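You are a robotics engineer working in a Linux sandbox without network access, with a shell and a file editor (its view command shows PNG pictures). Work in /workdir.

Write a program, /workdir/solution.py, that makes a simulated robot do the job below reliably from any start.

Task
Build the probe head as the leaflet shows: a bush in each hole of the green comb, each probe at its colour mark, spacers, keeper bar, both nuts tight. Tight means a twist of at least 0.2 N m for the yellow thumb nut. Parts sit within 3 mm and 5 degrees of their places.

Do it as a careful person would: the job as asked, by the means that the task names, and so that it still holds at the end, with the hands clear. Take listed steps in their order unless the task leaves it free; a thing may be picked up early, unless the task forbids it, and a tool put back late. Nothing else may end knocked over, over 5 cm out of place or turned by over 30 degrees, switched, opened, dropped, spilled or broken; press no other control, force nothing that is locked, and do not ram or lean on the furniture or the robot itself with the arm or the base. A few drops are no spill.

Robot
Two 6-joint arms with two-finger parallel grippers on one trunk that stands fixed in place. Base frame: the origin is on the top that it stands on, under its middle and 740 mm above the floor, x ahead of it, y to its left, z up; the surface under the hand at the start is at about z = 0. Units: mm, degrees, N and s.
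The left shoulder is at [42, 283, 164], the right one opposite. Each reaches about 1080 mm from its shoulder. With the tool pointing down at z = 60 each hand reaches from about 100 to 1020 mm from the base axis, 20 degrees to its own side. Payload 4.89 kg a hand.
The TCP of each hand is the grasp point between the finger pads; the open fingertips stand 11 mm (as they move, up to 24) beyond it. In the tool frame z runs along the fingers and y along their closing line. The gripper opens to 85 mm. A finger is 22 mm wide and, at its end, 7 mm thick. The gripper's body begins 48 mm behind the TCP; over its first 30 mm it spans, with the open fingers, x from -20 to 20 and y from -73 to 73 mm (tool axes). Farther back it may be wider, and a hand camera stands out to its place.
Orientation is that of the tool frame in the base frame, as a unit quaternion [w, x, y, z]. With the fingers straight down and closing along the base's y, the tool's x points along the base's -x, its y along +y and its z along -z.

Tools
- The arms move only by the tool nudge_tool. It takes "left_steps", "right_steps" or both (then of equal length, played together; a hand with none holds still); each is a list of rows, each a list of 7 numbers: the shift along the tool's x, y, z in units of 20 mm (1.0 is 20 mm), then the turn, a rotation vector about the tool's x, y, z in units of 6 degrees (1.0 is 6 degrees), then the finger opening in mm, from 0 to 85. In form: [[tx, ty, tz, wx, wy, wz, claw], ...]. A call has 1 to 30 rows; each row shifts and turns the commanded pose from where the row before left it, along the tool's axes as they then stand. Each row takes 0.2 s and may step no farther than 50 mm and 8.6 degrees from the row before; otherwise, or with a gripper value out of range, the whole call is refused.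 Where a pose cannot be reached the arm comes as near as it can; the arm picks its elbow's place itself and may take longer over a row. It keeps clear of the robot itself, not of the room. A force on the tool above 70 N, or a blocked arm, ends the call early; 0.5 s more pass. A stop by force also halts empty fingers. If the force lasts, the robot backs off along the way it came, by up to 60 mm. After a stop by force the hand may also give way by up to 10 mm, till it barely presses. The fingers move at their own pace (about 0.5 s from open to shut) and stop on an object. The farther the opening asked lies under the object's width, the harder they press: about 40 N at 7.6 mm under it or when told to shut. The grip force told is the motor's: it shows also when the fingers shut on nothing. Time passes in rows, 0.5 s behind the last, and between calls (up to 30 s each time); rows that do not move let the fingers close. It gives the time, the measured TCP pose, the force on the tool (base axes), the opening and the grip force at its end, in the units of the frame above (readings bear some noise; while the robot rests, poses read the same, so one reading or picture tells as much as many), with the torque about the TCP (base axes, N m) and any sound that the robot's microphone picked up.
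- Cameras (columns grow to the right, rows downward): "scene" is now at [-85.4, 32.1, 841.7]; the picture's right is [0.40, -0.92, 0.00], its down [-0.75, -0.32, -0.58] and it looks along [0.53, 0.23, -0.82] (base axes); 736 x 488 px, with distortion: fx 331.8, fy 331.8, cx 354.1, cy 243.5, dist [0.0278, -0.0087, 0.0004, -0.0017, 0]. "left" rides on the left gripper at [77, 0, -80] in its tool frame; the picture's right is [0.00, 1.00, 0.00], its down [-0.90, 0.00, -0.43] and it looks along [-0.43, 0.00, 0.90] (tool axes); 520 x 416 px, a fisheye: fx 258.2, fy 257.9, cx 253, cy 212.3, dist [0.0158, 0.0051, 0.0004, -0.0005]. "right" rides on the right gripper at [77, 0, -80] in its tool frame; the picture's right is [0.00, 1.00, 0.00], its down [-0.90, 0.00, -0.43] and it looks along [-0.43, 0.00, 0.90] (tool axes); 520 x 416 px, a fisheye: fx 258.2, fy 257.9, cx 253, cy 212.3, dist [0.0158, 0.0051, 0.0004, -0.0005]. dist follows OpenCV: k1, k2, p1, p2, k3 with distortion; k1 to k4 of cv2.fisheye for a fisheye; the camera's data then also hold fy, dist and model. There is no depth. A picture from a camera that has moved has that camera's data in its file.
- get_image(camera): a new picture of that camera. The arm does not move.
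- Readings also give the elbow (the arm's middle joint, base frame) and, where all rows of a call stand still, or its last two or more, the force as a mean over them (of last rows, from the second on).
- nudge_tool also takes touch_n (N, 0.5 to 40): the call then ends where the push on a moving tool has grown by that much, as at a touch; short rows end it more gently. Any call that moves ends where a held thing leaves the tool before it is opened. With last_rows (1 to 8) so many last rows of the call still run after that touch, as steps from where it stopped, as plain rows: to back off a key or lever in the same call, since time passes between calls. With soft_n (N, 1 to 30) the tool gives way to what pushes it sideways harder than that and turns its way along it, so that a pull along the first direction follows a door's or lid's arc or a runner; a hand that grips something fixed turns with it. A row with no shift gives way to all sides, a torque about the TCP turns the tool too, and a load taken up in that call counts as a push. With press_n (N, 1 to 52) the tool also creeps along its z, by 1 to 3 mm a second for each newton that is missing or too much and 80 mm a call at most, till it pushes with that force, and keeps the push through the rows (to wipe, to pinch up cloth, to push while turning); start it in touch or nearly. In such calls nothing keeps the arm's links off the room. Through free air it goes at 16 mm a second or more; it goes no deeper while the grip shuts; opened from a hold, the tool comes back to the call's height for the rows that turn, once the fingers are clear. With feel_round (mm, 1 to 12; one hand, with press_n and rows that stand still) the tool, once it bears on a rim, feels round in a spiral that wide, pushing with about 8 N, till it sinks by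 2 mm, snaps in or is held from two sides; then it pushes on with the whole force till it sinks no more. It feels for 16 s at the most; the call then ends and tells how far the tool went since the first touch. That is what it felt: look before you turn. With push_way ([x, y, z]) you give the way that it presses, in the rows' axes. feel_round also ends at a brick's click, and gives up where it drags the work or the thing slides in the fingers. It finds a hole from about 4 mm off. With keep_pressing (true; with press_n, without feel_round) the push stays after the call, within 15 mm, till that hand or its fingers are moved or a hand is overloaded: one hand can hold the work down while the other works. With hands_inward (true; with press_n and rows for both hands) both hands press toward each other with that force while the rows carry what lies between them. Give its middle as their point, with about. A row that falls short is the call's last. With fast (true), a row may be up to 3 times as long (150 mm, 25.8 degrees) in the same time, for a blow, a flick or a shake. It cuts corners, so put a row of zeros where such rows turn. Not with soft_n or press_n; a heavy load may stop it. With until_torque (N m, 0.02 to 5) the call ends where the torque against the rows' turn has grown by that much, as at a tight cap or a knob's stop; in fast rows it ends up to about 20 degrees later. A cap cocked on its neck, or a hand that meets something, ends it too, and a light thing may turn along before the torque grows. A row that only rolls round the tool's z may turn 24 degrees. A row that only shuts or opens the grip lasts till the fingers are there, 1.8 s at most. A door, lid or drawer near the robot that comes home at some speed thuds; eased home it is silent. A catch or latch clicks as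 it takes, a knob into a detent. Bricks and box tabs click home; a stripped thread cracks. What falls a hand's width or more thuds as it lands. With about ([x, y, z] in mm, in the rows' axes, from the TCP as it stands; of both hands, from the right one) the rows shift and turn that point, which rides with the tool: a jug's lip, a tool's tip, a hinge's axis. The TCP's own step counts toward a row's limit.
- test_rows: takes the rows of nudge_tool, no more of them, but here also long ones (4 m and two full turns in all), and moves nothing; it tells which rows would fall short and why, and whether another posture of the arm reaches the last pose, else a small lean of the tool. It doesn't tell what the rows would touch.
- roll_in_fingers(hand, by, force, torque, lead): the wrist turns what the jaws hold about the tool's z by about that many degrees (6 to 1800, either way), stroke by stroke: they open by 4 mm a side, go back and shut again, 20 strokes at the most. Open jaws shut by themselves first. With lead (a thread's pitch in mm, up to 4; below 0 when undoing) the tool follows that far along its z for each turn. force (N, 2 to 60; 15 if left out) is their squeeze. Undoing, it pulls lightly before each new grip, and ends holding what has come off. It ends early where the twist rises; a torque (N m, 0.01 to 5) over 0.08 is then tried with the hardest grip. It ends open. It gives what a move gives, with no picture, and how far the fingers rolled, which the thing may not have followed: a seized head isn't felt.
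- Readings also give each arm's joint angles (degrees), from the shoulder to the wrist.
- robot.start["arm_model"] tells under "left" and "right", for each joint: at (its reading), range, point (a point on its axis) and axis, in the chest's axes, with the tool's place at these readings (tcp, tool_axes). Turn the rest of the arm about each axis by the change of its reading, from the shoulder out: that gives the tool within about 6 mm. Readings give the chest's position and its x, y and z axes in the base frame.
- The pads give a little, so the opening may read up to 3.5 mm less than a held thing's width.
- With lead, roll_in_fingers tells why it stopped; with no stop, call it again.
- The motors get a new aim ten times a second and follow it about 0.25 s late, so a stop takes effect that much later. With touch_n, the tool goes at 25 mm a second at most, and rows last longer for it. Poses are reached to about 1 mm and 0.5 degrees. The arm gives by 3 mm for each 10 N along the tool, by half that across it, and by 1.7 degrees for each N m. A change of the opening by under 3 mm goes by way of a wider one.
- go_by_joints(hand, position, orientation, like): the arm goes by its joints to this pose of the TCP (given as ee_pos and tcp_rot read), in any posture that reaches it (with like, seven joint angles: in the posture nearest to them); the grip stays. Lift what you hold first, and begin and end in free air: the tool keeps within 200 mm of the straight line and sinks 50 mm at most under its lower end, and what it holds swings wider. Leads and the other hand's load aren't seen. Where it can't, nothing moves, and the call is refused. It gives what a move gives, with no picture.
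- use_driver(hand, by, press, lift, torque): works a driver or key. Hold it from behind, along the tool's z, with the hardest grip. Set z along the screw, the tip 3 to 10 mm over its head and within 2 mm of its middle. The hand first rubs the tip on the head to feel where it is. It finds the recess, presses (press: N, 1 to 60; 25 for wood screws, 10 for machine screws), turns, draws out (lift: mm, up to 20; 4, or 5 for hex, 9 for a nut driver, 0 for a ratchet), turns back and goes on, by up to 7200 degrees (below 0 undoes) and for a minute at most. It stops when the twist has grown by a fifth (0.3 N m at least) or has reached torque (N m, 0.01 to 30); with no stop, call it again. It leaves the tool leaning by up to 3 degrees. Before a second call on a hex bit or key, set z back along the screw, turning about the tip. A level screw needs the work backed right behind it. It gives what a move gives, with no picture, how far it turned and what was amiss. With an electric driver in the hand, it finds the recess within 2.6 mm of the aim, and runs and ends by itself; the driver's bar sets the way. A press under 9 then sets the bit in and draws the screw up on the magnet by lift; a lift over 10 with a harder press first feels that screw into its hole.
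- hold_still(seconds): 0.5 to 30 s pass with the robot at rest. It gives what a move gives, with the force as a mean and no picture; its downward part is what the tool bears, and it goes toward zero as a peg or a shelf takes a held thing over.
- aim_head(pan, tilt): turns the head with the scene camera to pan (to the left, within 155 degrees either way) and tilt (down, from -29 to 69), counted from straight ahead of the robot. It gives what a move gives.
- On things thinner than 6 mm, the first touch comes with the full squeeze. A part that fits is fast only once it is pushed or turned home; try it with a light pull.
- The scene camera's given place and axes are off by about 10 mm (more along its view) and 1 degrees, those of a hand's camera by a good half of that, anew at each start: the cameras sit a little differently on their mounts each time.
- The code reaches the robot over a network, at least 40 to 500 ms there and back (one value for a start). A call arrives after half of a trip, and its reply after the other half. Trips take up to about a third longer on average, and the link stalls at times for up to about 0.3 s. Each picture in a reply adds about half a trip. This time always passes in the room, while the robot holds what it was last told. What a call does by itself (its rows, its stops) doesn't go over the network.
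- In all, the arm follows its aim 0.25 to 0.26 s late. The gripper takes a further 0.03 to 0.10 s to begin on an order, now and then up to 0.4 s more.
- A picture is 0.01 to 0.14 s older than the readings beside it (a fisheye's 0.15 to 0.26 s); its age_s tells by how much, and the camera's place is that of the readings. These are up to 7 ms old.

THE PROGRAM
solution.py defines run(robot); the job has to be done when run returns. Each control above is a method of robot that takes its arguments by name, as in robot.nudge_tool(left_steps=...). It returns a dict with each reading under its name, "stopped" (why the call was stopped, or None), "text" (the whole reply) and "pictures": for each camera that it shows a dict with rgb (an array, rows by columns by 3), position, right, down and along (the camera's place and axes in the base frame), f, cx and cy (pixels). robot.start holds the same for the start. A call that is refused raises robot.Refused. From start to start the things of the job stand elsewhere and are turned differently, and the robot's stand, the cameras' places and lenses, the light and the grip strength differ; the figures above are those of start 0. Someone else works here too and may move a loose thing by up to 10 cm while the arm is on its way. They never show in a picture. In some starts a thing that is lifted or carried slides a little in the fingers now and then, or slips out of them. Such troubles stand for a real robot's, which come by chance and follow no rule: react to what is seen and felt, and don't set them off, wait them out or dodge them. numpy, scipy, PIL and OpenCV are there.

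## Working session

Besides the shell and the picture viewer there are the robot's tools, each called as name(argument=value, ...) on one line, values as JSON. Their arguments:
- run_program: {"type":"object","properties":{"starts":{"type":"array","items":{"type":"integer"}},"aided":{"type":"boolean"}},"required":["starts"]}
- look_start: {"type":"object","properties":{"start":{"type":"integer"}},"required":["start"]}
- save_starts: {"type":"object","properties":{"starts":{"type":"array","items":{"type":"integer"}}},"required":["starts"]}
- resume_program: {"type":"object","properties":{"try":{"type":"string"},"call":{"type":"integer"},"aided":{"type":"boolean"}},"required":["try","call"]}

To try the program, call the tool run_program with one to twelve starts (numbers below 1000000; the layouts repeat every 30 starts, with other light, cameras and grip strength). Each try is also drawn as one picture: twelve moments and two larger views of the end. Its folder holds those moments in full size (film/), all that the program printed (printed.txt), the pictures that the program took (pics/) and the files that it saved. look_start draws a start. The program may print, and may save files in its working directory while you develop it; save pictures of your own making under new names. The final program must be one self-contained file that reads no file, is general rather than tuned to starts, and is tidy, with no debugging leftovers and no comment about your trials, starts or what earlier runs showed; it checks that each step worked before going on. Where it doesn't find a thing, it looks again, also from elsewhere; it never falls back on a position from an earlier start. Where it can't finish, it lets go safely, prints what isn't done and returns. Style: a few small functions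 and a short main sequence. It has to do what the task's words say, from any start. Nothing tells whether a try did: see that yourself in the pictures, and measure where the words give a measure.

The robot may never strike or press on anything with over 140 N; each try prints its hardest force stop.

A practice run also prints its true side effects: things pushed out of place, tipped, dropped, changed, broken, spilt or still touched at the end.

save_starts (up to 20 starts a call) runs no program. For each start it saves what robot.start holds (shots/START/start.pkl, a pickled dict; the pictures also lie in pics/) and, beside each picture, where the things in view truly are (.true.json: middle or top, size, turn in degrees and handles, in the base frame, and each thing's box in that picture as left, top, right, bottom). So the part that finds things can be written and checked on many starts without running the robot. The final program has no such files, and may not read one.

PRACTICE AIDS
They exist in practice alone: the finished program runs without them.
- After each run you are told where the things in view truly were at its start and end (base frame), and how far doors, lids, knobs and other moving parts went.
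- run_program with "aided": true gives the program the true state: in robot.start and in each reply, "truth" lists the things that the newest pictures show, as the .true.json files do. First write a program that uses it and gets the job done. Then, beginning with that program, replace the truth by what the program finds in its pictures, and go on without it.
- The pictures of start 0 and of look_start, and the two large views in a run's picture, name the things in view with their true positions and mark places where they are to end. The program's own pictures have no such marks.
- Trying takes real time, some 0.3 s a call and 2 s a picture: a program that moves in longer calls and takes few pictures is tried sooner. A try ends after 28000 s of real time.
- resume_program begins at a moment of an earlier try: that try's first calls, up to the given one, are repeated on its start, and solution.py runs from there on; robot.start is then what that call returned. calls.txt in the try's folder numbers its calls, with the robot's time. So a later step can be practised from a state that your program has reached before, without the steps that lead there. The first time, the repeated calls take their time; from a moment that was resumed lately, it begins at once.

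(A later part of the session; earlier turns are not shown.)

```bash
cd /workdir; cat dev/p4_arm.py dev/p5_bench.py
```

```text
# ---------------------------------------------------------------- arms

TRAVEL_HEIGHT = 185
SHOULDER_HEIGHT, UPPER_ARM, FOREARM = 164, 425, 392


class Arm:
    """Moves one hand from its measured pose along arcs round its own base."""

    def __init__(self, robot, name):
        self.robot, self.name, self.side = robot, name, 1 if name == "left" else -1
        self.base = np.array(robot.start["arm_model"][name]["point"][0][:2], float)
        self.mount, self.level, self.grey = np.eye(4), 0, None
        self.opening, self.held, self.parked = 85, None, False
        self.read(robot.start)

    def read(self, reply):
        w, x, y, z = reply[self.name + "_tcp_rot"]
        turn = Rotation.from_quat((x, y, z, w)).as_rotvec(degrees=True)
        self.pose = raised(frame(reply[self.name + "_ee_pos"], turn), self.level)
        self.width, self.load = reply[self.name + "_grip_width"], -reply[self.name + "_force"][2]
        if self.held and self.width < 3:
            name, self.held = self.held.kind.name, None
            raise Mishap(f"the {name} slipped out of the fingers")
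        return reply

    @property
    def foot(self):
        """Height of the held part's foot."""
        return (self.pose @ self.held.pose)[2, 3]

    def reach(self, point):
        return norm(point[..., :2] - self.base, axis=-1)

    def heading(self, point):
        """Direction of the arm's plane when its wrist is over this point."""
        return bearing(point[:2] - self.base) + self.side * np.degrees(np.arcsin(min(1, 134 / self.reach(point))))

    def joints(self, tool):
        """The middles of the wrist's three housings and of the elbow, the last joint's angle, and the wrist's fold."""
        centre = tool[:3, 3] - 242 * tool[:3, 2]
        ahead, across = (np.append(along(self.heading(centre) + turn), 0) for turn in (0, 90))
        out = unit(np.cross(tool[:3, 2], across))
        knuckle, shoulder = centre - 100 * out, np.append(self.base, SHOULDER_HEIGHT)
        span = (knuckle - shoulder) @ ahead, (knuckle - shoulder)[2]
        bend = np.arccos(np.clip((UPPER_ARM ** 2 + norm(span) ** 2 - FOREARM ** 2) / (2 * UPPER_ARM * norm(span)), -1, 1))
        elbow = shoulder + UPPER_ARM * along(bearing(span) + np.degrees(bend)) @ (ahead, (0, 0, 1))
        housings = np.array([centre, knuckle - 40 * out, knuckle + self.side * 127 * across, elbow])
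        return housings, bearing(-out @ tool[:3, :2]), np.degrees(np.arcsin(tool[:3, 2] @ across))

    def shoulder(self, tool):
        return Thing(SHOULDER, flat(*self.base, self.heading(self.joints(tool)[0][0]) - 90 * self.side))

    def effort(self, tool):
        """How awkward the pose is for the arm; infinite if it is plainly beyond it."""
        housings, roll, fold = self.joints(tool)
        radius, stretch = self.reach(housings[0]), norm(housings[2] - (*self.base, SHOULDER_HEIGHT))
        if abs(roll) > 165 or abs(fold) > (50 if self.held else 45) or radius < 215 or stretch > UPPER_ARM + FOREARM - 5:
            return np.inf
        return np.abs(attitude(tool)[1:]).sum() + abs(roll) / 10 + max(0, 280 - radius, stretch - 760, 3 * abs(fold) - 90) / 3

    def leg(self, start, end, lift, radii):
        """Stops from start to end: up by the lift, across at a distance from the base between the radii, and down."""
        def way_up(pose):
            lifted, radius = raised(pose, np.clip(TRAVEL_HEIGHT - pose[2, 3], 0, lift)), self.reach(pose[:3, 3])
            shifted = frame((*unit(pose[:2, 3] - self.base) * (np.clip(radius, *radii) - radius), 0)) @ lifted
            return [lifted, shifted, raised(shifted, max(TRAVEL_HEIGHT, start[2, 3], end[2, 3]) - shifted[2, 3])]

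        return [*way_up(start), *way_up(end)[::-1], end]

    def path(self, stops, pace=45):
        """Poses, one for each row, that lead from stop to stop without winding the wrist past its end."""
        def polar(tool):
            yaw, *tilt = attitude(tool)
            heading = self.heading(self.joints(tool)[0][0])
            return np.array([self.reach(tool[:3, 3]), bearing(tool[:2, 3] - self.base), tool[2, 3],
                             heading + wrap(yaw - heading), *tilt])

        poses = [stops[0]]
        for a, b in itertools.pairwise(map(polar, stops)):
            length = norm(((b - a)[0], np.radians((b - a)[1]) * max(a[0], b[0]), (b - a)[2]))
            count = int(max(length / pace, norm((b - a)[3:]) / 7.5) + 0.999)
            for radius, angle, z, *turn in np.linspace(a, b, count + 1)[1:]:
                poses.append(tool_pose((*(self.base + radius * along(angle)), z), *turn))
        return poses

    def rows(self, poses):
        steps = [inv(a) @ b for a, b in itertools.pairwise(poses)]
        return [np.r_[s[:3, 3] / 20, Rotation.from_matrix(s[:3, :3]).as_rotvec(degrees=True) / 6,
                      self.opening].tolist() for s in steps]

    def rest(self, count):
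        return [[0, 0, 0, 0, 0, 0, self.opening]] * count

    def can_follow(self, poses):
        poses = [poses[i] for i in np.unique(np.linspace(0, len(poses) - 1, 31).round().astype(int))]
        return "fall short" not in self.robot.test_rows(**{self.name + "_steps": self.rows(poses)})["text"]

    def play(self, rows, **options):
        """Runs the rows; tells whether they all ran in full."""
        self.parked = False
        for index in range(0, len(rows), 30):
            reply = self.read(self.robot.nudge_tool(**{self.name + "_steps": rows[index:index + 30]}, **options))
            if reply["stopped"] or "out of reach" in reply["text"]:
                return False
        return True

    def move(self, *targets, pace=None):
        pace = pace or (25 if self.held else 45)
        if not self.play(self.rows(self.path([self.pose, *targets], pace)) + self.rest(2)):
            raise Mishap(f"the {self.name} hand was stopped on its way")

    def feel(self, target, pace, force=4):
        """Moves gently; tells whether it got there without a touch."""
        return self.play(self.rows(self.path([self.pose, target], pace)) + self.rest(1), touch_n=force)

    def draw_back(self, by):
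        """Lifts the hand off its work, as far as the arm reaches."""
        self.play(self.rows(self.path([self.pose, raised(self.pose, np.clip(TRAVEL_HEIGHT - self.pose[2, 3], 0, by))], 12))
                  + self.rest(2))

    def lower(self, height, pace, force):
        """Brings the held part's foot down to this height; tells whether it got there without a touch."""
        return self.foot < height or self.feel(raised(self.pose, height - self.foot), pace, force)

    def feel_round(self):
        """Searches for the hole that the held part has just missed; tells whether it was felt."""
        reply = self.read(self.robot.nudge_tool(**{self.name + "_steps": self.rest(5)}, press_n=7, feel_round=4,
                                                push_way=(-self.pose[2, :3]).tolist()))
        return "sank" in (reply["stopped"] or "")

    def grip(self, opening):
        self.opening = min(85.0, opening)
        self.held = None if opening else self.held
        self.play(self.rest(1))

    def look(self):
        view = View(self.robot.get_image(camera=self.name)["pictures"][self.name], self)
        self.pose = view.tool
        return view

# ---------------------------------------------------------------- the bench, and ways to hold its parts

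WITHIN_REACH = ((0, -480), (520, 480))
SIDES = {"left": ((-150, 330), (150, 790)), "right": ((-340, -230), (80, 190))}
WIDER_SIDES = {"left": ((-380, 180), (150, 850)), "right": ((-380, -300), (90, 420))}
WHOLE_BENCH = ((-380, -300), (150, 850))
FLOORS = (0, 8, 16, 26, 38, 55)
ROOM = 13


def inside(point, area):
    return (point[:2] > area[0]).all() and (point[:2] < area[1]).all()


def camera_over(arm, point, height, turn=0):
    """Tool poses that put the camera straight over the point."""
    heading = arm.heading(point) + turn
    tools = [tool_pose((*point[:2], height), heading + yaw, pitch) @ frame(-CAMERA[:3, 3])
             for yaw in (0, 40, -40, 80, -80) for pitch in (-7, -30)]
    return sorted(tools, key=lambda tool: arm.effort(tool) + abs(wrap(attitude(tool)[0] - heading)) / 3)


def pinch(pitch, depth, width=0, inward=11):
    """The point of the pads (tool frame) that is depth above the fingers' lowest corner and well inside them."""
    sin, cos = abs(np.sin(np.radians(pitch))), np.cos(np.radians(pitch))
    inward = min(inward, depth / (2 * sin + 1e-9))
    return np.array([np.sign(pitch) * (11 - inward), 0, fingertip(width) - (depth - inward * sin) / cos])


class Grasp:
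    """A way to hold a part: the fingers, turned so, close on a point of it, which lies at the pinch of the pads."""

    def __init__(self, part, point, width, turn, pinch, room=ROOM, cost=0):
        self.part, self.width, self.opening, self.cost = part, width, min(85, width + room), cost
        self.tool = tool_pose((part.pose @ (*point, 1))[:3], *turn) @ frame(-pinch)

    def follow(self, part):
        self.part, self.tool = part, part.pose @ inv(self.part.pose) @ self.tool

    def held(self, tool):
        """The part in the tool frame, once the fingers have closed on it at this pose."""
        pose = inv(tool) @ self.part.pose
        if abs(pose[1, 2]) < 0.5:
            pose = frame(pose[:3, 3] * (1, 0, 1), (0, bearing((pose[2, 2], pose[0, 2])), 0))
        return Thing(self.part.kind.shape, pose, self.part.kind)


def yaws_across(part):
    """The yaws at which the fingers close square to a round part's axis."""
    axis = part.pose[:3, 2]
    return [yaw for yaw in bearing(axis) + np.arange(0, 360, 15) if abs(axis[:2] @ along(yaw + 90)) < 0.1]


def firm_grasps(part):
    """Grasps that keep the part true and its foot free."""
    kind, upward, pitches = part.kind, part.pose[2, 2], range(-60, 41, 10)
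    if kind is BAR:
        return [Grasp(part, (x, 0, kind.grip), kind.width, (bearing(part.pose[:, 0]) + turn, pitch), pinch(pitch, 3.4),
                      cost=0.7 * abs(x)) for x in (0, -36, 36, -72, 72) for turn in (0, 180) for pitch in range(-30, 31, 10)]
    if upward < -0.7 and kind.shank:
        width, turned = (kind.width, 0) if kind is NUT else (kind.foot_width, 90)
        return [Grasp(part, (0, 0, 8), width, (yaw, pitch), pinch(pitch - turned, 6))
                for yaw in yaws_across(part) for pitch in (30, 40)]
    ends = [part] if kind.shank or upward > 0.7 else [part, part.at(part.pose @ frame((0, 0, kind.length), (0, 180, 0)))]
    depth = min(7, kind.grip - kind.shank - 2 if upward > 0.7 else kind.width / 2 - 3)
    return [Grasp(end, (0, 0, kind.grip), kind.width, (yaw, pitch), pinch(pitch, depth))
            for end in ends for yaw in yaws_across(part) for pitch in pitches]


def tight_grasps(part):
    """Grasps that only serve to get a part out of a tight spot: shallow, at the pads' edge, leaning, or from end to end."""
    kind, axis = part.kind, part.pose[:3, 2]
    if kind is BAR:
        holds = [((x, 0, 6), kind.width, bearing(part.pose[:, 0]) + np.array([0, 180]), [0]) for x in range(-108, 109, 36)]
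    elif abs(axis[2]) < 0.4:
        holds = [((x, 0, kind.grip), kind.width, yaws_across(part), (0, -15, 15)) for x in (0, -4.5)]
        holds.append(((0, 0, kind.length / 2), kind.length, bearing(axis) + np.array([90, -90]), [0]))
    elif axis[2] < 0 and kind.shank > 9:
        holds = [((0, 0, 6), kind.foot_width, yaws_across(part), [0])]
    else:
        holds = [((0, 0, kind.grip), kind.width, yaws_across(part), [0])]
    return [Grasp(part, point, width, (yaw, pitch, lean), pinch(pitch, depth, width, inward),
                  ROOM if width > kind.width else 8, abs(point[0]) * (0.3 if kind is BAR else 12) - 12 * depth - 3 * inward)
            for point, width, yaws, leans in holds for yaw in yaws for pitch in (-45, -30, -15, -2, 2, 15, 30)
            for lean in leans for depth in (5.5, 4, 2.5) for inward in (11, 6, 2.5)]


class Bench:
    """What has been seen on the bench."""

    def __init__(self):
        self.comb, self.racks, self.parts, self.tried_tools = None, {}, [], []

    @property
    def things(self):
        return [thing for thing in (self.comb, MAST, *self.racks.values(), *self.parts) if thing]

    def area(self, corners):
        """An area given from the probe rack, as far as it lies in front of the robot."""
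        return np.maximum(self.racks[PROBE_RACK].pose[:2, 3] + corners, (0, -np.inf))

    def area_round(self, spot):
        corner, far_corner = self.area(WHOLE_BENCH)
        return np.clip(spot[:2], corner + (190, 170), far_corner - (190, 170)) + ((-190, -170), (190, 170))

    def elbow_room(self, arm, tool):
        """How far the arm's joints stay from the bench and from everything on it."""
        housings = arm.joints(tool)[0]
        return min(housings[:, 2].min() - 8, *(thing.gap(housings).min() for thing in self.things))

    def is_clear(self, arm, tool, opening):
        """Whether the arm reaches this pose and keeps off everything there; a plan has to leave more room than a move."""
        hand = apply(raised(tool, 2), hand_skin(round(opening)))
        room, low = 2 if arm.held else 3.4, hand[hand[:, 2] < 110]
        if hand[:, 2].min() < room or arm.effort(tool) == np.inf or self.elbow_room(arm, tool) < 50 + 4 * room:
            return False
        if any(thing.gap(hand if thing.shape is PROBE_RACK else low).min(initial=99) < room for thing in self.things):
            return False
        shoulder, studs = arm.shoulder(tool), self.comb and apply(self.comb.pose, np.array([(x, 0, 160) for x in STUDS]))
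        return not self.comb or shoulder.gap(studs).min() > min(3 * room, arm.shoulder(arm.pose).gap(studs).min() - 2)

    def is_free(self, arm, stops, opening, held):
        """Whether the way through the stops is clear; its first poses may still be in the tight spot where it starts."""
        has_left, least_room = False, min(55, self.elbow_room(arm, stops[0]) - 3)
        for index, tool in enumerate(arm.path(stops)):
            load = apply(tool, held.skin(20)) if held else None
            if held and arm.shoulder(tool).gap(load).min() < (3 if arm.held else 10):
                return False
            is_clear = self.is_clear(arm, tool, opening) and not (held and min(thing.gap(load).min() for thing in self.things) < 5)
            if not is_clear and (index > 3 or has_left or self.elbow_room(arm, tool) < least_room):
                return False
            has_left = is_clear
        return has_left

    def route(self, arm, stops, opening=85, held=None):
        """Targets that take the arm to each stop in turn, to the last one with the held part; None if there is no way."""
        targets = [arm.pose]
        for stop in stops:
            legs = (arm.leg(targets[-1], stop, lift, radii) for lift in (TRAVEL_HEIGHT, 60, 35)
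                    for radii in ((0, 999), (0, 780), (0, 480), (440, 999), (440, 440), (0, 360)))
            leg = first(legs, lambda leg: self.is_free(arm, leg[:-1], opening, held if stop is stops[-1] else None))
            if leg is None or not arm.can_follow(arm.path(targets + leg)):
                return None
            targets += leg
        return targets[1:]

    def route_to_any(self, arm, tools):
        """The route to the first of the poses that the hand can get to as it is, or None."""
        opening = arm.opening or arm.width
        return first((self.route(arm, [tool], opening, arm.held) for tool in tools if self.is_clear(arm, tool, opening)), bool)

    def placings(self, arm, held, goal, opening, seating):
        """Clear tool poses that bring the held part to the goal, turned any way round, best first."""
        def cost(turn):
            lie = (tools[turn] @ held.pose)[:2, 2] @ along(arm.heading(goal[:3, 3]))
            return arm.effort(tools[turn]) + 40 * seating * abs(along(turn)[1]) + 25 * lie

        goal = min(goal, goal @ flat(0, 0, 180), key=lambda pose: (pose @ inv(held.pose))[2, 2])
        pivot, tool = frame((goal @ (0, 0, held.kind.length / 2, 1))[:3]), goal @ inv(held.pose)
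        tools = {turn: pivot @ flat(0, 0, turn) @ inv(pivot) @ tool for turn in range(0, 360, 180 if held.kind is BAR else 15)}
        low, high = (-71, 45) if not seating else (-3, 3) if held.kind is NUT else (-71, 25)
        slack = 12 if arm.held else 0
        if tool[2, 2] < 0 and abs(tool[2, 1]) < 0.4 and low - slack < attitude(tool)[1] < high + slack:
            short = goal[2, 3] + seating * held.kind.shank + 2 - apply(tool, hand_skin(round(opening)))[:, 2].min()
            for turn in sorted(tools, key=cost):
                if self.is_clear(arm, raised(tools[turn], np.clip(short, 0, 10 if seating else 5)), opening):
                    yield tools[turn]

    def carrying_grasp(self, arm, grasps, goals, seating):
        """The easiest of the grasps by which the arm can take the part to one of the goals, and that goal; or None."""
        def cost(grasp):
            tries = sum(norm((grasp.tool - tool)[:3] / (1, 1, 1, 20)) < 0.5 for tool in self.tried_tools)
            return arm.effort(grasp.tool) + grasp.cost + 25 * tries

        tests = 0
        for grasp in sorted(grasps, key=cost):
            if tests > 30:
                return None
            if self.is_clear(arm, grasp.tool, grasp.opening):
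                held = grasp.held(grasp.tool)
                ways = ((goal, tool) for goal in goals
                        for tool in itertools.islice(self.placings(arm, held, goal, grasp.opening, seating), 2))
                for goal, tool in itertools.islice(ways, 3):
                    tests += 1
                    if self.route(arm, [grasp.tool, tool], grasp.opening, held):
                        return grasp, goal

    def plan(self, arm, part, seat, may_move):
        """A grasp and where to take the part with it: to its seat, or else to an open place, more upright if that can be."""
        grasps, rests = firm_grasps(part), part.kind.rests
        as_it_is = min(rests, key=lambda rest: abs(rest[2, 2] - part.pose[2, 2]))
        plan = self.carrying_grasp(arm, grasps, [seat], True)
        if may_move:
            for rest in [rest for rest in rests if 0.5 < rest[2, 2] - as_it_is[2, 2] < 1.5] + [as_it_is]:
                plan = plan or self.carrying_grasp(arm, grasps, self.open_places(arm, part, rest), False)
            plan = plan or self.carrying_grasp(arm, tight_grasps(part), self.open_places(arm, part, as_it_is), False)
        return plan

    def open_places(self, arm, part, rest):
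        """A few poses on the open bench for a part that is to rest in this way."""
        def room(points):
            return np.min([thing.gap(points) for thing in self.things], axis=0)

        spots = np.array([(x, y, 4) for x in range(110, 470, 20) for y in range(-400, 720, 20)], float)
        spots = spots[np.abs(arm.reach(spots) - 520) < 120]
        spots = spots[np.argsort(norm(spots - part.middle, axis=1) - 8 * room(spots).clip(None, 75))[:90:3]]
        poses = (flat(x, y, yaw) @ rest for x, y, _ in spots for yaw in range(0, 180, 30 if part.kind is BAR else 180))
        return list(itertools.islice((pose for pose in poses if room(apply(pose, part.kind.shape.skin(15))).min() > 15), 6))

    def suits(self, pose, left, right, slack=0):
        """Whether both arms can work on a comb at this pose."""
        line = apply(pose, np.array([(x, 0, 0) for x in STUDS + HOLES]))
        return min(left.reach(line[:2]).min() - 250, left.reach(line[2:]).min() - 275, line[:, 0].min() - 90,
                   right.reach(line).min() - 280, 870 - right.reach(line).max()) > -slack

    def comb_places(self, left, right):
        """Poses that suit both arms and that the comb can be carried to, nearest first."""
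        skin, start = COMB.skin(15), self.comb.pose
        moves = np.array(list(itertools.product(range(-160, 161, 10), range(-160, 161, 10), range(-60, 61, 10))))

        def moved(move):
            return flat(*move[:2]) @ start @ flat(0, 0, move[2])

        def gap(pose, things):
            return min((thing.gap(apply(pose, skin)).min() for thing in things), default=99)

        for elbow_room in (35, 15):
            for move in moves[np.argsort(norm(moves[:, :2], axis=1) + 1.5 * np.abs(moves[:, 2]))]:
                if (self.suits(moved(move), left, right, -5) and gap(moved(move), self.racks.values()) > 12
                        and gap(moved(move), self.parts) > elbow_room
                        and all(gap(raised(moved(move * share), 12), self.things[1:]) > 3 for share in (0.25, 0.5, 0.75))):
                    yield moved(move)
```

```bash
cd /workdir; cat dev/p6_job.py
```

```text
# ---------------------------------------------------------------- the job

THREAD_LEAD, NUT_TORQUE = 1.25, 0.35


def is_home(part):
    """Whether a part on the comb is all the way down."""
    return (part.skin(20)[:, 2] - part.shape.skin(20)[:, 2]).max() < part.kind.seat + 3


class Job:
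    """The steps of the work; one arm works at a time while the other is parked."""

    def __init__(self, robot):
        self.robot, self.bench = robot, Bench()
        self.left, self.right = Arm(robot, "left"), Arm(robot, "right")
        self.arm, self.origin, self.spot, self.sweeps = self.right, None, None, []
        self.built, self.tight, self.tried, self.has_surveyed = [], [], [], []

    def go(self, tools, over=TRAVEL_HEIGHT):
        """Moves over the first of the poses that the hand can get to and gives that pose; a mishap if there is none."""
        arm = self.arm
        for tool in itertools.islice(tools, 20):
            if targets := self.bench.route(arm, [tool], arm.opening or arm.width, arm.held):
                arm.move(*targets[:-2], raised(tool, min(over, targets[-2][2, 3] - tool[2, 3])))
                return tool
        raise Mishap(f"the {arm.name} hand finds no clear way")

    def view_from(self, tools):
        """A picture from the first of the poses that can be reached, in a list; none if there is no such pose."""
        arm = self.arm
        if not arm.held and arm.opening < 85:
            arm.draw_back(60)
            arm.opening = 85
        targets = self.bench.route_to_any(arm, tools)
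        if not targets:
            return []
        arm.move(*targets)
        view = arm.look()
        return [view.mask(arm.held.at(view.tool @ arm.held.pose)) if arm.held else view]

    def view_over(self, point, turn=0):
        """A picture from close over a point of the comb, in a list."""
        return self.view_from(tool_pose((*point[:2], 190), self.arm.heading(point) + turn + more, pitch)
                              for pitch in (0, -20) for more in (0, 30, -30))

    def parking_route(self, arm):
        places = ((560, 152), (430, 110), (400, 65)) if arm is self.left else ((360, 3), (350, 12), (400, 20))
        points = [arm.base + radius * along(angle) for radius, angle in places]
        return self.bench.route_to_any(arm, [tool_pose((*point, 310), arm.heading(point)) for point in points])

    def park(self, arm):
        if not arm.parked:
            targets = self.parking_route(arm)
            if not targets:
                raise Mishap(f"the {arm.name} arm cannot get out of the way")
            arm.move(*targets)
            arm.parked = True

    def use(self, arm):
        """Parks the other arm, and measures this one's camera against the comb if that is still to do."""
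        self.park(self.left if arm is self.right else self.right)
        self.arm, views = arm, []
        for spread in (0, 20, -20) if arm.grey is None else ():
            x, y = self.bench.comb.pose[:2, 3]
            for turn, pitch in ((-70, 0), (-25, 15), (0, -35), (30, -10), (70, 0)):
                yaw = arm.heading(np.array([x, y])) + turn + spread
                views += self.view_from(tool_pose((x, y, 165), yaw + more, pitch * share)
                                        for share in (1, 0.5, -1) for more in (0, 25, -25))
            comb = calibrate(arm, self.bench.comb, views)
            if comb:
                arm.grey = np.median(np.vstack([view.image[view.open == 1] for view in views]), axis=0)
                self.bench.comb, self.comb_views = comb, views
                return
            self.find_comb(views[-5:])
        if arm.grey is None:
            raise GiveUp(f"the {arm.name} camera cannot make out the comb")

    def find_comb(self, views):
        """Brings the comb's pose up to date from the views; tells whether they show it."""
        old = self.bench.comb
        comb = follow(old, views, LEVEL, square(5)) if old and views else None
        if views and not (comb and comb.score > 0.3):
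            comb = find_flat(old.shape if old else COMB, views, WITHIN_REACH)
            if comb and old and comb.pose[:, 0] @ old.pose[:, 0] < 0:
                comb = fit(comb.at(comb.pose @ flat(0, 0, 180)), views, LEVEL)
        self.bench.comb = comb or old
        return bool(comb)

    def overview(self):
        """First, rough sight of the comb and the probe rack, and the choice of the arm that starts."""
        bench = self.bench
        for x, y, yaw in ((330, 20, 100), (320, -140, 20), (300, 80, 60), (260, -20, 130), (250, -220, 40), (340, -60, -30)):
            views = self.view_from(tool_pose((x, y, z), yaw, 10) for z in (280, 240))
            if views and not bench.comb:
                self.find_comb(views)
            if views and not bench.racks and (rack := find_flat(PROBE_RACK, views, WITHIN_REACH)):
                bench.racks[PROBE_RACK] = rack
            if bench.comb and bench.racks:
                break
        else:
            raise GiveUp(f"the {'probe rack' if bench.comb else 'comb'} is nowhere to be seen")
        self.park(self.right)
        over_comb = tool_pose((*bench.comb.pose[:2, 3], 165), self.left.heading(bench.comb.pose[:3, 3]))
        self.use(self.left if bench.route(self.left, [over_comb]) or not self.parking_route(self.left) else self.right)

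    def read_leaflet(self):
        """The parts and their places along the comb in the leaflet's order, each probe at the mark of its colour."""
        comb = self.bench.comb
        for pose in (comb.pose, comb.pose @ flat(0, 0, 180)):
            red = [colour(apply(pose, border(x, MARK_Y, COMB_TOP, 4, 2.5)[:, :3]), self.comb_views)[0] > 0.25 for x in HOLES]
            if sum(red) == 3:
                self.bench.comb = fit(comb.at(pose), self.comb_views, LEVEL)
                wrong = [(BLACK_PROBE if is_red else RED_PROBE, x) for is_red, x in zip(red, HOLES)]
                return [(kind, x) for kind in PLACES for x in PLACES[kind] if (kind, x) not in wrong]
        raise GiveUp("the colour marks cannot be read")

    def survey(self, area, kinds, floors=FLOORS[:2], turn=0):
        """Looks an area over for parts of these kinds that rest at these heights."""
        bench, views = self.bench, []
        corner, size = np.array(area[0]), np.subtract(area[1], area[0])
        columns, rows = ((np.arange(count) + 0.5) / count for count in np.ceil(size / (200, 175)))
        for index, row in enumerate(rows[::self.arm.side]):
            for column in columns[::1 if index % 2 else -1]:
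                views += self.view_from(camera_over(self.arm, corner + size * (column, row), 285, turn))
        if not views:
            return
        self.find_comb(views)
        for shape in RACKED:
            if shape not in bench.racks or inside(bench.racks[shape].middle, area):
                rack = find_flat(shape, views, area)
                bench.racks.update({shape: rack} if rack else {})
        seated = [kind.seated(rack.pose @ flat(x, y, 0, shape.solids[0, 3] - kind.shank))
                  for shape, rack in bench.racks.items() for kind in RACKED[shape] for x, y in SOCKETS]
        bench.parts = [part for part in bench.parts if not (part.kind in kinds and inside(part.middle, area))]
        if BAR in kinds and (bar := find_bar(views, area)):
            bench.parts = [bar] + [part for part in bench.parts if part.kind is not BAR]
        fixtures = [thing for thing in bench.things if thing.kind in (None, BAR)]
        found = find_parts(Survey(views, *area), seated, kinds, fixtures, floors)
        bench.parts += [part for part in found if inside(part.middle, area) and stands_apart(part, bench.parts)]

    def make_room(self):
        """Carries the comb a little way if it stands too near an arm's base to be worked on."""
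        bench, arm = self.bench, self.arm
        for _ in range(5):
            if bench.suits(bench.comb.pose, self.left, self.right, 8):
                return
            self.survey(bench.comb.pose[:2, 3] + ((-170, -260), (230, 260)), (BUSH, SPACER, NUT, BAR))
            start = bench.comb.pose
            tools = sorted((tool_pose((*start[:2, 3], 64), bearing(start[:, 0]) + turn, pitch) for turn in (0, 180)
                            for pitch in (0, -15, -30)), key=arm.effort)
            ways = ((tool, goal @ inv(start) @ tool) for goal in bench.comb_places(self.left, self.right) for tool in tools)
            way = first(ways, lambda way: bench.is_clear(arm, way[0], 66) and bench.route(arm, way, 66), 60)
            if way:
                self.carry_comb(*way)

    def carry_comb(self, tool, goal):
        arm, comb = self.arm, self.bench.comb
        arm.opening = 66
        self.go([tool], 50)
        if not self.find_comb([arm.look()]) or norm((self.bench.comb.pose - comb.pose)[:3, 3]) > 5:
            return
        if arm.feel(tool, 5, 6):
            arm.grip(0)
            if 40 < arm.width < 47:
                arm.move(raised(tool, 16), pace=4)
                if arm.play(arm.rows(arm.path([arm.pose, raised(goal, arm.pose[2, 3] - tool[2, 3])], 10))):
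                    arm.feel(raised(goal, 2), 3, 15)
                while arm.load > 8 and arm.pose[2, 3] > tool[2, 3] - 6:
                    arm.move(raised(arm.pose, -3), pace=1)
                self.bench.comb = comb.at(flat(*arm.pose[:2, 3], bearing((arm.pose @ inv(tool) @ comb.pose)[:, 0])))
            arm.grip(66)
        arm.draw_back(100)
        self.find_comb([arm.look()])

    def look_closely(self, part, views):
        """The part as the views show it now; a mishap if it is not there."""
        seen = fit_loose(part, views, square(10))
        if not is_real(seen, views):
            raise Mishap(f"the {part.kind.name} is not where it was seen")
        return seen

    def pick(self, grasp):
        arm, name = self.arm, grasp.part.kind.name
        self.bench.tried_tools.append(grasp.tool)
        arm.opening = grasp.opening
        self.go([grasp.tool], 40)
        views = [arm.look()]
        grasp.follow(self.look_closely(grasp.part, views))
        if norm((grasp.tool - arm.pose)[:2, 3]) > 1.5:
            arm.move(raised(grasp.tool, 30))
        if not arm.feel(grasp.tool, 5) and arm.pose[2, 3] > grasp.tool[2, 3] + 1.5:
            raise Mishap(f"the fingers met something beside the {name}")
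        grasp.follow(self.look_closely(grasp.part, views + [arm.look()]))
        if norm((grasp.tool - arm.pose)[:3, 3]) > 0.6:
            arm.feel(grasp.tool, 2)
        held, self.origin = grasp.held(arm.pose), grasp.part.pose
        arm.grip(0)
        if not 0.85 * grasp.width - 1 < arm.width < grasp.width + 2.5:
            arm.grip(grasp.opening)
            raise Mishap(f"the fingers did not close on the {name}")
        arm.held = held
        arm.draw_back(held.kind.shank + 10)

    def look_at_held(self):
        """Brings the held part's pose up to date, as it may have slid or turned between the pads; gives the view."""
        arm, view = self.arm, self.arm.look()
        held, axes = arm.held.at(view.tool @ arm.held.pose), flat(0, 0, attitude(view.tool)[0])
        across_sight = unit(np.cross(held.middle - view.pose[:3, 3], axes[:3, 1]))
        give, turns = ((0.5, 0.5, 1, 0.1, 1, 0.3), range(-12, 13, 3)) if held.kind is BAR else ((0, 0.5, 0.3, 0, 0, 0), range(-12, 13, 6))
        held = follow(held, [view], give, np.outer(np.arange(-6, 6.1, 0.5), across_sight), np.outer(turns, (0, 1, 0)), axes)
        arm.held = held.at(inv(view.tool) @ held.pose, held.score)
        return view.mask(held)

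    def put_down(self, goals):
        """Sets the held part down at the first of the goals that it can be brought to."""
        bench, arm, part = self.bench, self.arm, self.arm.held
        goal = self.go(tool for goal in goals
                       for tool in itertools.islice(bench.placings(arm, part, goal, arm.width + 8, False), 4)) @ part.pose
        self.look_at_held()
        if arm.feel(raised(goal @ inv(arm.held.pose), 4), 6):
            arm.feel(raised(arm.pose, -8), 1, 2)
        arm.grip(arm.width + ROOM)
        arm.draw_back(30)
        bench.parts.append(part.at(goal, 0.9))

    def put_away(self):
        """Frees the hand; a probe, which cannot stand, goes back to where it came from if it can."""
        part = self.arm.held.at(self.arm.pose @ self.arm.held.pose)
        places = [pose for rest in part.kind.rests for pose in self.bench.open_places(self.arm, part, rest)]
        self.put_down([self.origin] + places if part.kind.shape is PROBE else places + [self.origin])

    def arms_tried(self, part):
        return [arm for arm, place in self.tried if norm(part.middle - place) < 8]

    def best_bet(self, kind, arms):
        """The most promising part of a kind and the arm to take it, after the measure of that promise; or None."""
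        def promise(part, arm):
            tries = len(self.arms_tried(part)) + self.arms_tried(part).count(arm)
            is_in_the_way = self.bench.comb.gap(part.middle[None])[0] < 15 and part.middle[2] > COMB_TOP
            return part.score - kind.least_score + 0.3 * is_in_the_way - 0.05 * tries - 0.04 * arms.index(arm)

        bets = [(promise(part, arm), part, arm) for part in self.bench.parts if part.kind is kind
                for arm in arms if arm.reach(part.middle) < 950]
        return max(bets, key=lambda bet: bet[0], default=None)

    def start_with(self, arm):
        """Gets an arm ready; the first time, it looks over its own side of the bench."""
        self.use(arm)
        if arm not in self.has_surveyed:
            self.survey(self.bench.area(SIDES[arm.name]), (BUSH, BAR) if arm is self.left else (SPACER, NUT))
            self.has_surveyed.append(arm)

    def find(self, kind):
        """Settles on a part and an arm; looks round the spot of a mishap first, and all over while no part is promising."""
        arms = (self.left, self.right) if kind in (BUSH, BAR) else (self.right, self.left)
        if self.spot is not None:
            area, self.spot = self.bench.area_round(self.spot), None
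            self.survey(area, (kind,), FLOORS)
        if arms[0] not in self.has_surveyed:
            self.start_with(arms[0])
        while not ((bet := self.best_bet(kind, arms)) and bet[0] > -0.06) and self.sweeps:
            turn, index = self.sweeps.pop(0)
            self.start_with(arms[index])
            self.survey(self.bench.area(WIDER_SIDES[self.arm.name]), (kind,), FLOORS, turn)
        if not bet:
            raise GiveUp(f"no {kind.name} is in sight")
        self.start_with(bet[2])
        return bet[1]

    def fetch(self, part, seat):
        """Takes a part up in a grip that will do for its seat; where there is none, puts it down better instead."""
        bench, arm = self.bench, self.arm
        bench.parts = [other for other in bench.parts if other is not part]
        may_move = arm in self.arms_tried(part) or not part.is_upright
        self.tried.append((arm, part.middle))
        if not part.is_upright and (views := self.view_from(camera_over(arm, part.middle, 200))):
            part = self.look_closely(part, views)
        grasp, goal = bench.plan(arm, part, seat, may_move) or (None, None)
        if not grasp:
            bench.parts.append(part)
            raise Mishap(f"the {arm.name} hand cannot get at the {part.kind.name}")
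        self.pick(grasp)
        if goal is not seat:
            self.put_down([goal])

    def aim(self, seat, height):
        """Steers the held part's foot by sight to this height, over its seat (given in the comb's frame)."""
        arm = self.arm
        for _ in range(6):
            if not self.find_comb([self.look_at_held()]) and not self.find_comb(self.view_over(self.bench.comb.middle)):
                raise Mishap("the comb is not where it was seen")
            tool = raised(self.bench.comb.pose @ seat, height - seat[2, 3]) @ inv(arm.held.pose)
            error = apply(tool, arm.held.skin(20)) - apply(arm.pose, arm.held.skin(20))
            miss, drop = norm(error[:, :2], axis=1).max(), abs(error[:, 2].mean())
            if miss > 4:
                self.go([tool])
            elif (miss > 0.3 or drop > 3) and not arm.feel(tool, 4) and arm.foot > height + 3:
                arm.draw_back(15)
                raise Mishap(f"something is in the way of the {arm.held.kind.name}")
            if miss < 1 and drop < 3:
                return

    def insert(self, x):
        """Brings the held part into or onto its seat and lets go of it."""
        bench, arm, kind = self.bench, self.arm, self.arm.held.kind
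        tool = self.go(bench.placings(arm, arm.held, bench.comb.pose @ flat(x, 0, 0, kind.seat), arm.width + ROOM, True))
        seat = flat(x, 0, bearing((inv(bench.comb.pose) @ tool @ arm.held.pose)[:, 0]), kind.seat)
        self.aim(seat, kind.mouth + 5)
        if not self.sink(kind):
            arm.draw_back(kind.mouth + 10 - arm.foot)
            raise Mishap(f"the {kind.name} did not go in")
        if kind is NUT:
            self.screw_down(x, arm.foot - kind.seat)
        arm.grip(arm.width + ROOM if arm.held else arm.opening)

    def sink(self, kind):
        """Lowers the held part from over its seat, feeling round if it catches; tells whether it can be let go."""
        arm, deep_enough = self.arm, kind.mouth - 14
        if arm.lower(kind.mouth - 6, 1.5, 3):
            arm.lower(kind.seat + 0.3, 4, 5)
        if arm.foot > deep_enough:
            is_caught = arm.feel_round()
            if kind is NUT:
                return is_caught and kind.seat - 2 < arm.foot < kind.mouth + 1.5
            arm.lower(kind.seat + 0.3, 4, 5)
        return arm.foot < deep_enough

    def screw_down(self, x, height):
        """Turns the nut between the fingers, which stands this high over its seat, until it is tight."""
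        arm = self.arm
        arm.held, arm.opening, lowest = None, NUT.width + ROOM, arm.pose[2, 3] - height - 2
        for _ in range(4):
            turn = np.clip(360 * (arm.pose[2, 3] - lowest) / THREAD_LEAD, 90, 1800)
            reply = arm.read(self.robot.roll_in_fingers(hand=arm.name, by=turn, lead=THREAD_LEAD, torque=NUT_TORQUE))
            if "rose to the torque" in (reply["stopped"] or ""):
                return self.tight.append(x)

    def screw_again(self, x, height):
        """Goes back to a nut on its stud that is not home and tight; one that has jammed is first turned back."""
        arm, nut = self.arm, self.bench.comb.pose @ flat(x, 0, 0, NUT.seat + height)
        tool = tool_pose(nut[:3, 3], arm.heading(nut[:3, 3])) @ frame((0, 0, -NUT.grip - pinch(0, 6)[2]))
        arm.opening = NUT.width + ROOM
        self.go([tool], 20)
        if not arm.feel(tool, 4):
            raise Mishap("the fingers met something beside the nut")
        if x in self.tight:
            self.tight.remove(x)
            arm.read(self.robot.roll_in_fingers(hand=arm.name, by=-540, lead=-THREAD_LEAD, force=40))
        self.screw_down(x, height + arm.pose[2, 3] - tool[2, 3])

    def inspect(self, kind, x):
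        """Draws the hand back and gives the part of this kind that shows at the place x; None if there is none."""
        arm, views, rises = self.arm, [], np.outer(np.arange(-2, kind.mouth - kind.seat + 2, 0.5), (0, 0, 1))
        arm.draw_back(35)
        for turn in (None, 70, -70):
            seat = self.bench.comb.pose @ flat(x, 0, 0, kind.seat)
            if turn:
                views += self.view_over(seat[:3, 3], turn)
            elif norm((arm.pose - seat)[:2, 3]) < 80:
                views.append(arm.look())
            if views and self.find_comb(views):
                seat, tilts = self.bench.comb.pose @ flat(x, 0, 0, kind.seat), (0, -4, 4) if kind is BAR else (0,)
                part = follow(kind.seated(seat), views, (0.5, 0.5, 1, 0.3, 0.3, 0), rises, np.outer(tilts, (0, 1, 0)), seat)
                is_there = part.score > kind.least_score and has_its_colours(part, views)
                if is_there and (is_home(part) or turn == -70):
                    return part

    def add(self, kind, x):
        """Fits one part of this kind at the place x along the comb, looking afresh after each mishap."""
        bench, misses, is_empty = self.bench, 0, True
        self.spot, self.sweeps = None, list(itertools.product((0, 50, -50), (0, 1)))
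        for _ in range(20):
            try:
                if self.arm.held and misses > 1:
                    self.put_away()
                there = None if self.arm.held or is_empty else self.inspect(kind, x)
                if there and is_home(there) and (kind is not NUT or x in self.tight):
                    self.built.append((kind, x))
                    bench.comb.shape = bench.comb.shape.plus(kind.head, x, kind.seat)
                    return
                seat = bench.comb.pose @ flat(x, 0, 0, kind.seat)
                if there and kind is NUT:
                    self.screw_again(x, there.pose[2, 3] - kind.seat)
                elif not self.arm.held:
                    misses = 0
                    self.fetch(there or self.find(kind), seat)
                is_empty = not (there or self.arm.held)
                if self.arm.held:
                    self.spot = seat[:2, 3]
                    self.insert(x)
            except Mishap as mishap:
                print(f"Trying again: {mishap}.")
                self.spot, misses, is_empty = self.arm.pose[:2, 3], misses + 1, False
        raise GiveUp(f"the {kind.name} could not be fitted")

    def leave(self):
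        """Sets down what is still held and draws both hands clear."""
        arm = self.arm
        with contextlib.suppress(Mishap, self.robot.Refused):
            if arm.held:
                self.put_away()
        with contextlib.suppress(Mishap, self.robot.Refused):
            if arm.held:
                arm.lower(0, 4, 3)
                arm.grip(arm.width + ROOM)
        for arm in (self.arm, self.left, self.right):
            with contextlib.suppress(Mishap, self.robot.Refused):
                self.park(arm)


def run(robot):
    job, steps = Job(robot), []
    try:
        job.overview()
        steps = job.read_leaflet()
        job.make_room()
        for kind, x in steps:
            job.add(kind, x)
        print("The probe head is built.")
    except (GiveUp, Mishap, robot.Refused) as trouble:
        missing = ", ".join(kind.name for kind, _ in steps[len(job.built):]) or "all parts"
        print(f"Not done: {trouble}. Still to be fitted: {missing}.")
    job.leave()
```

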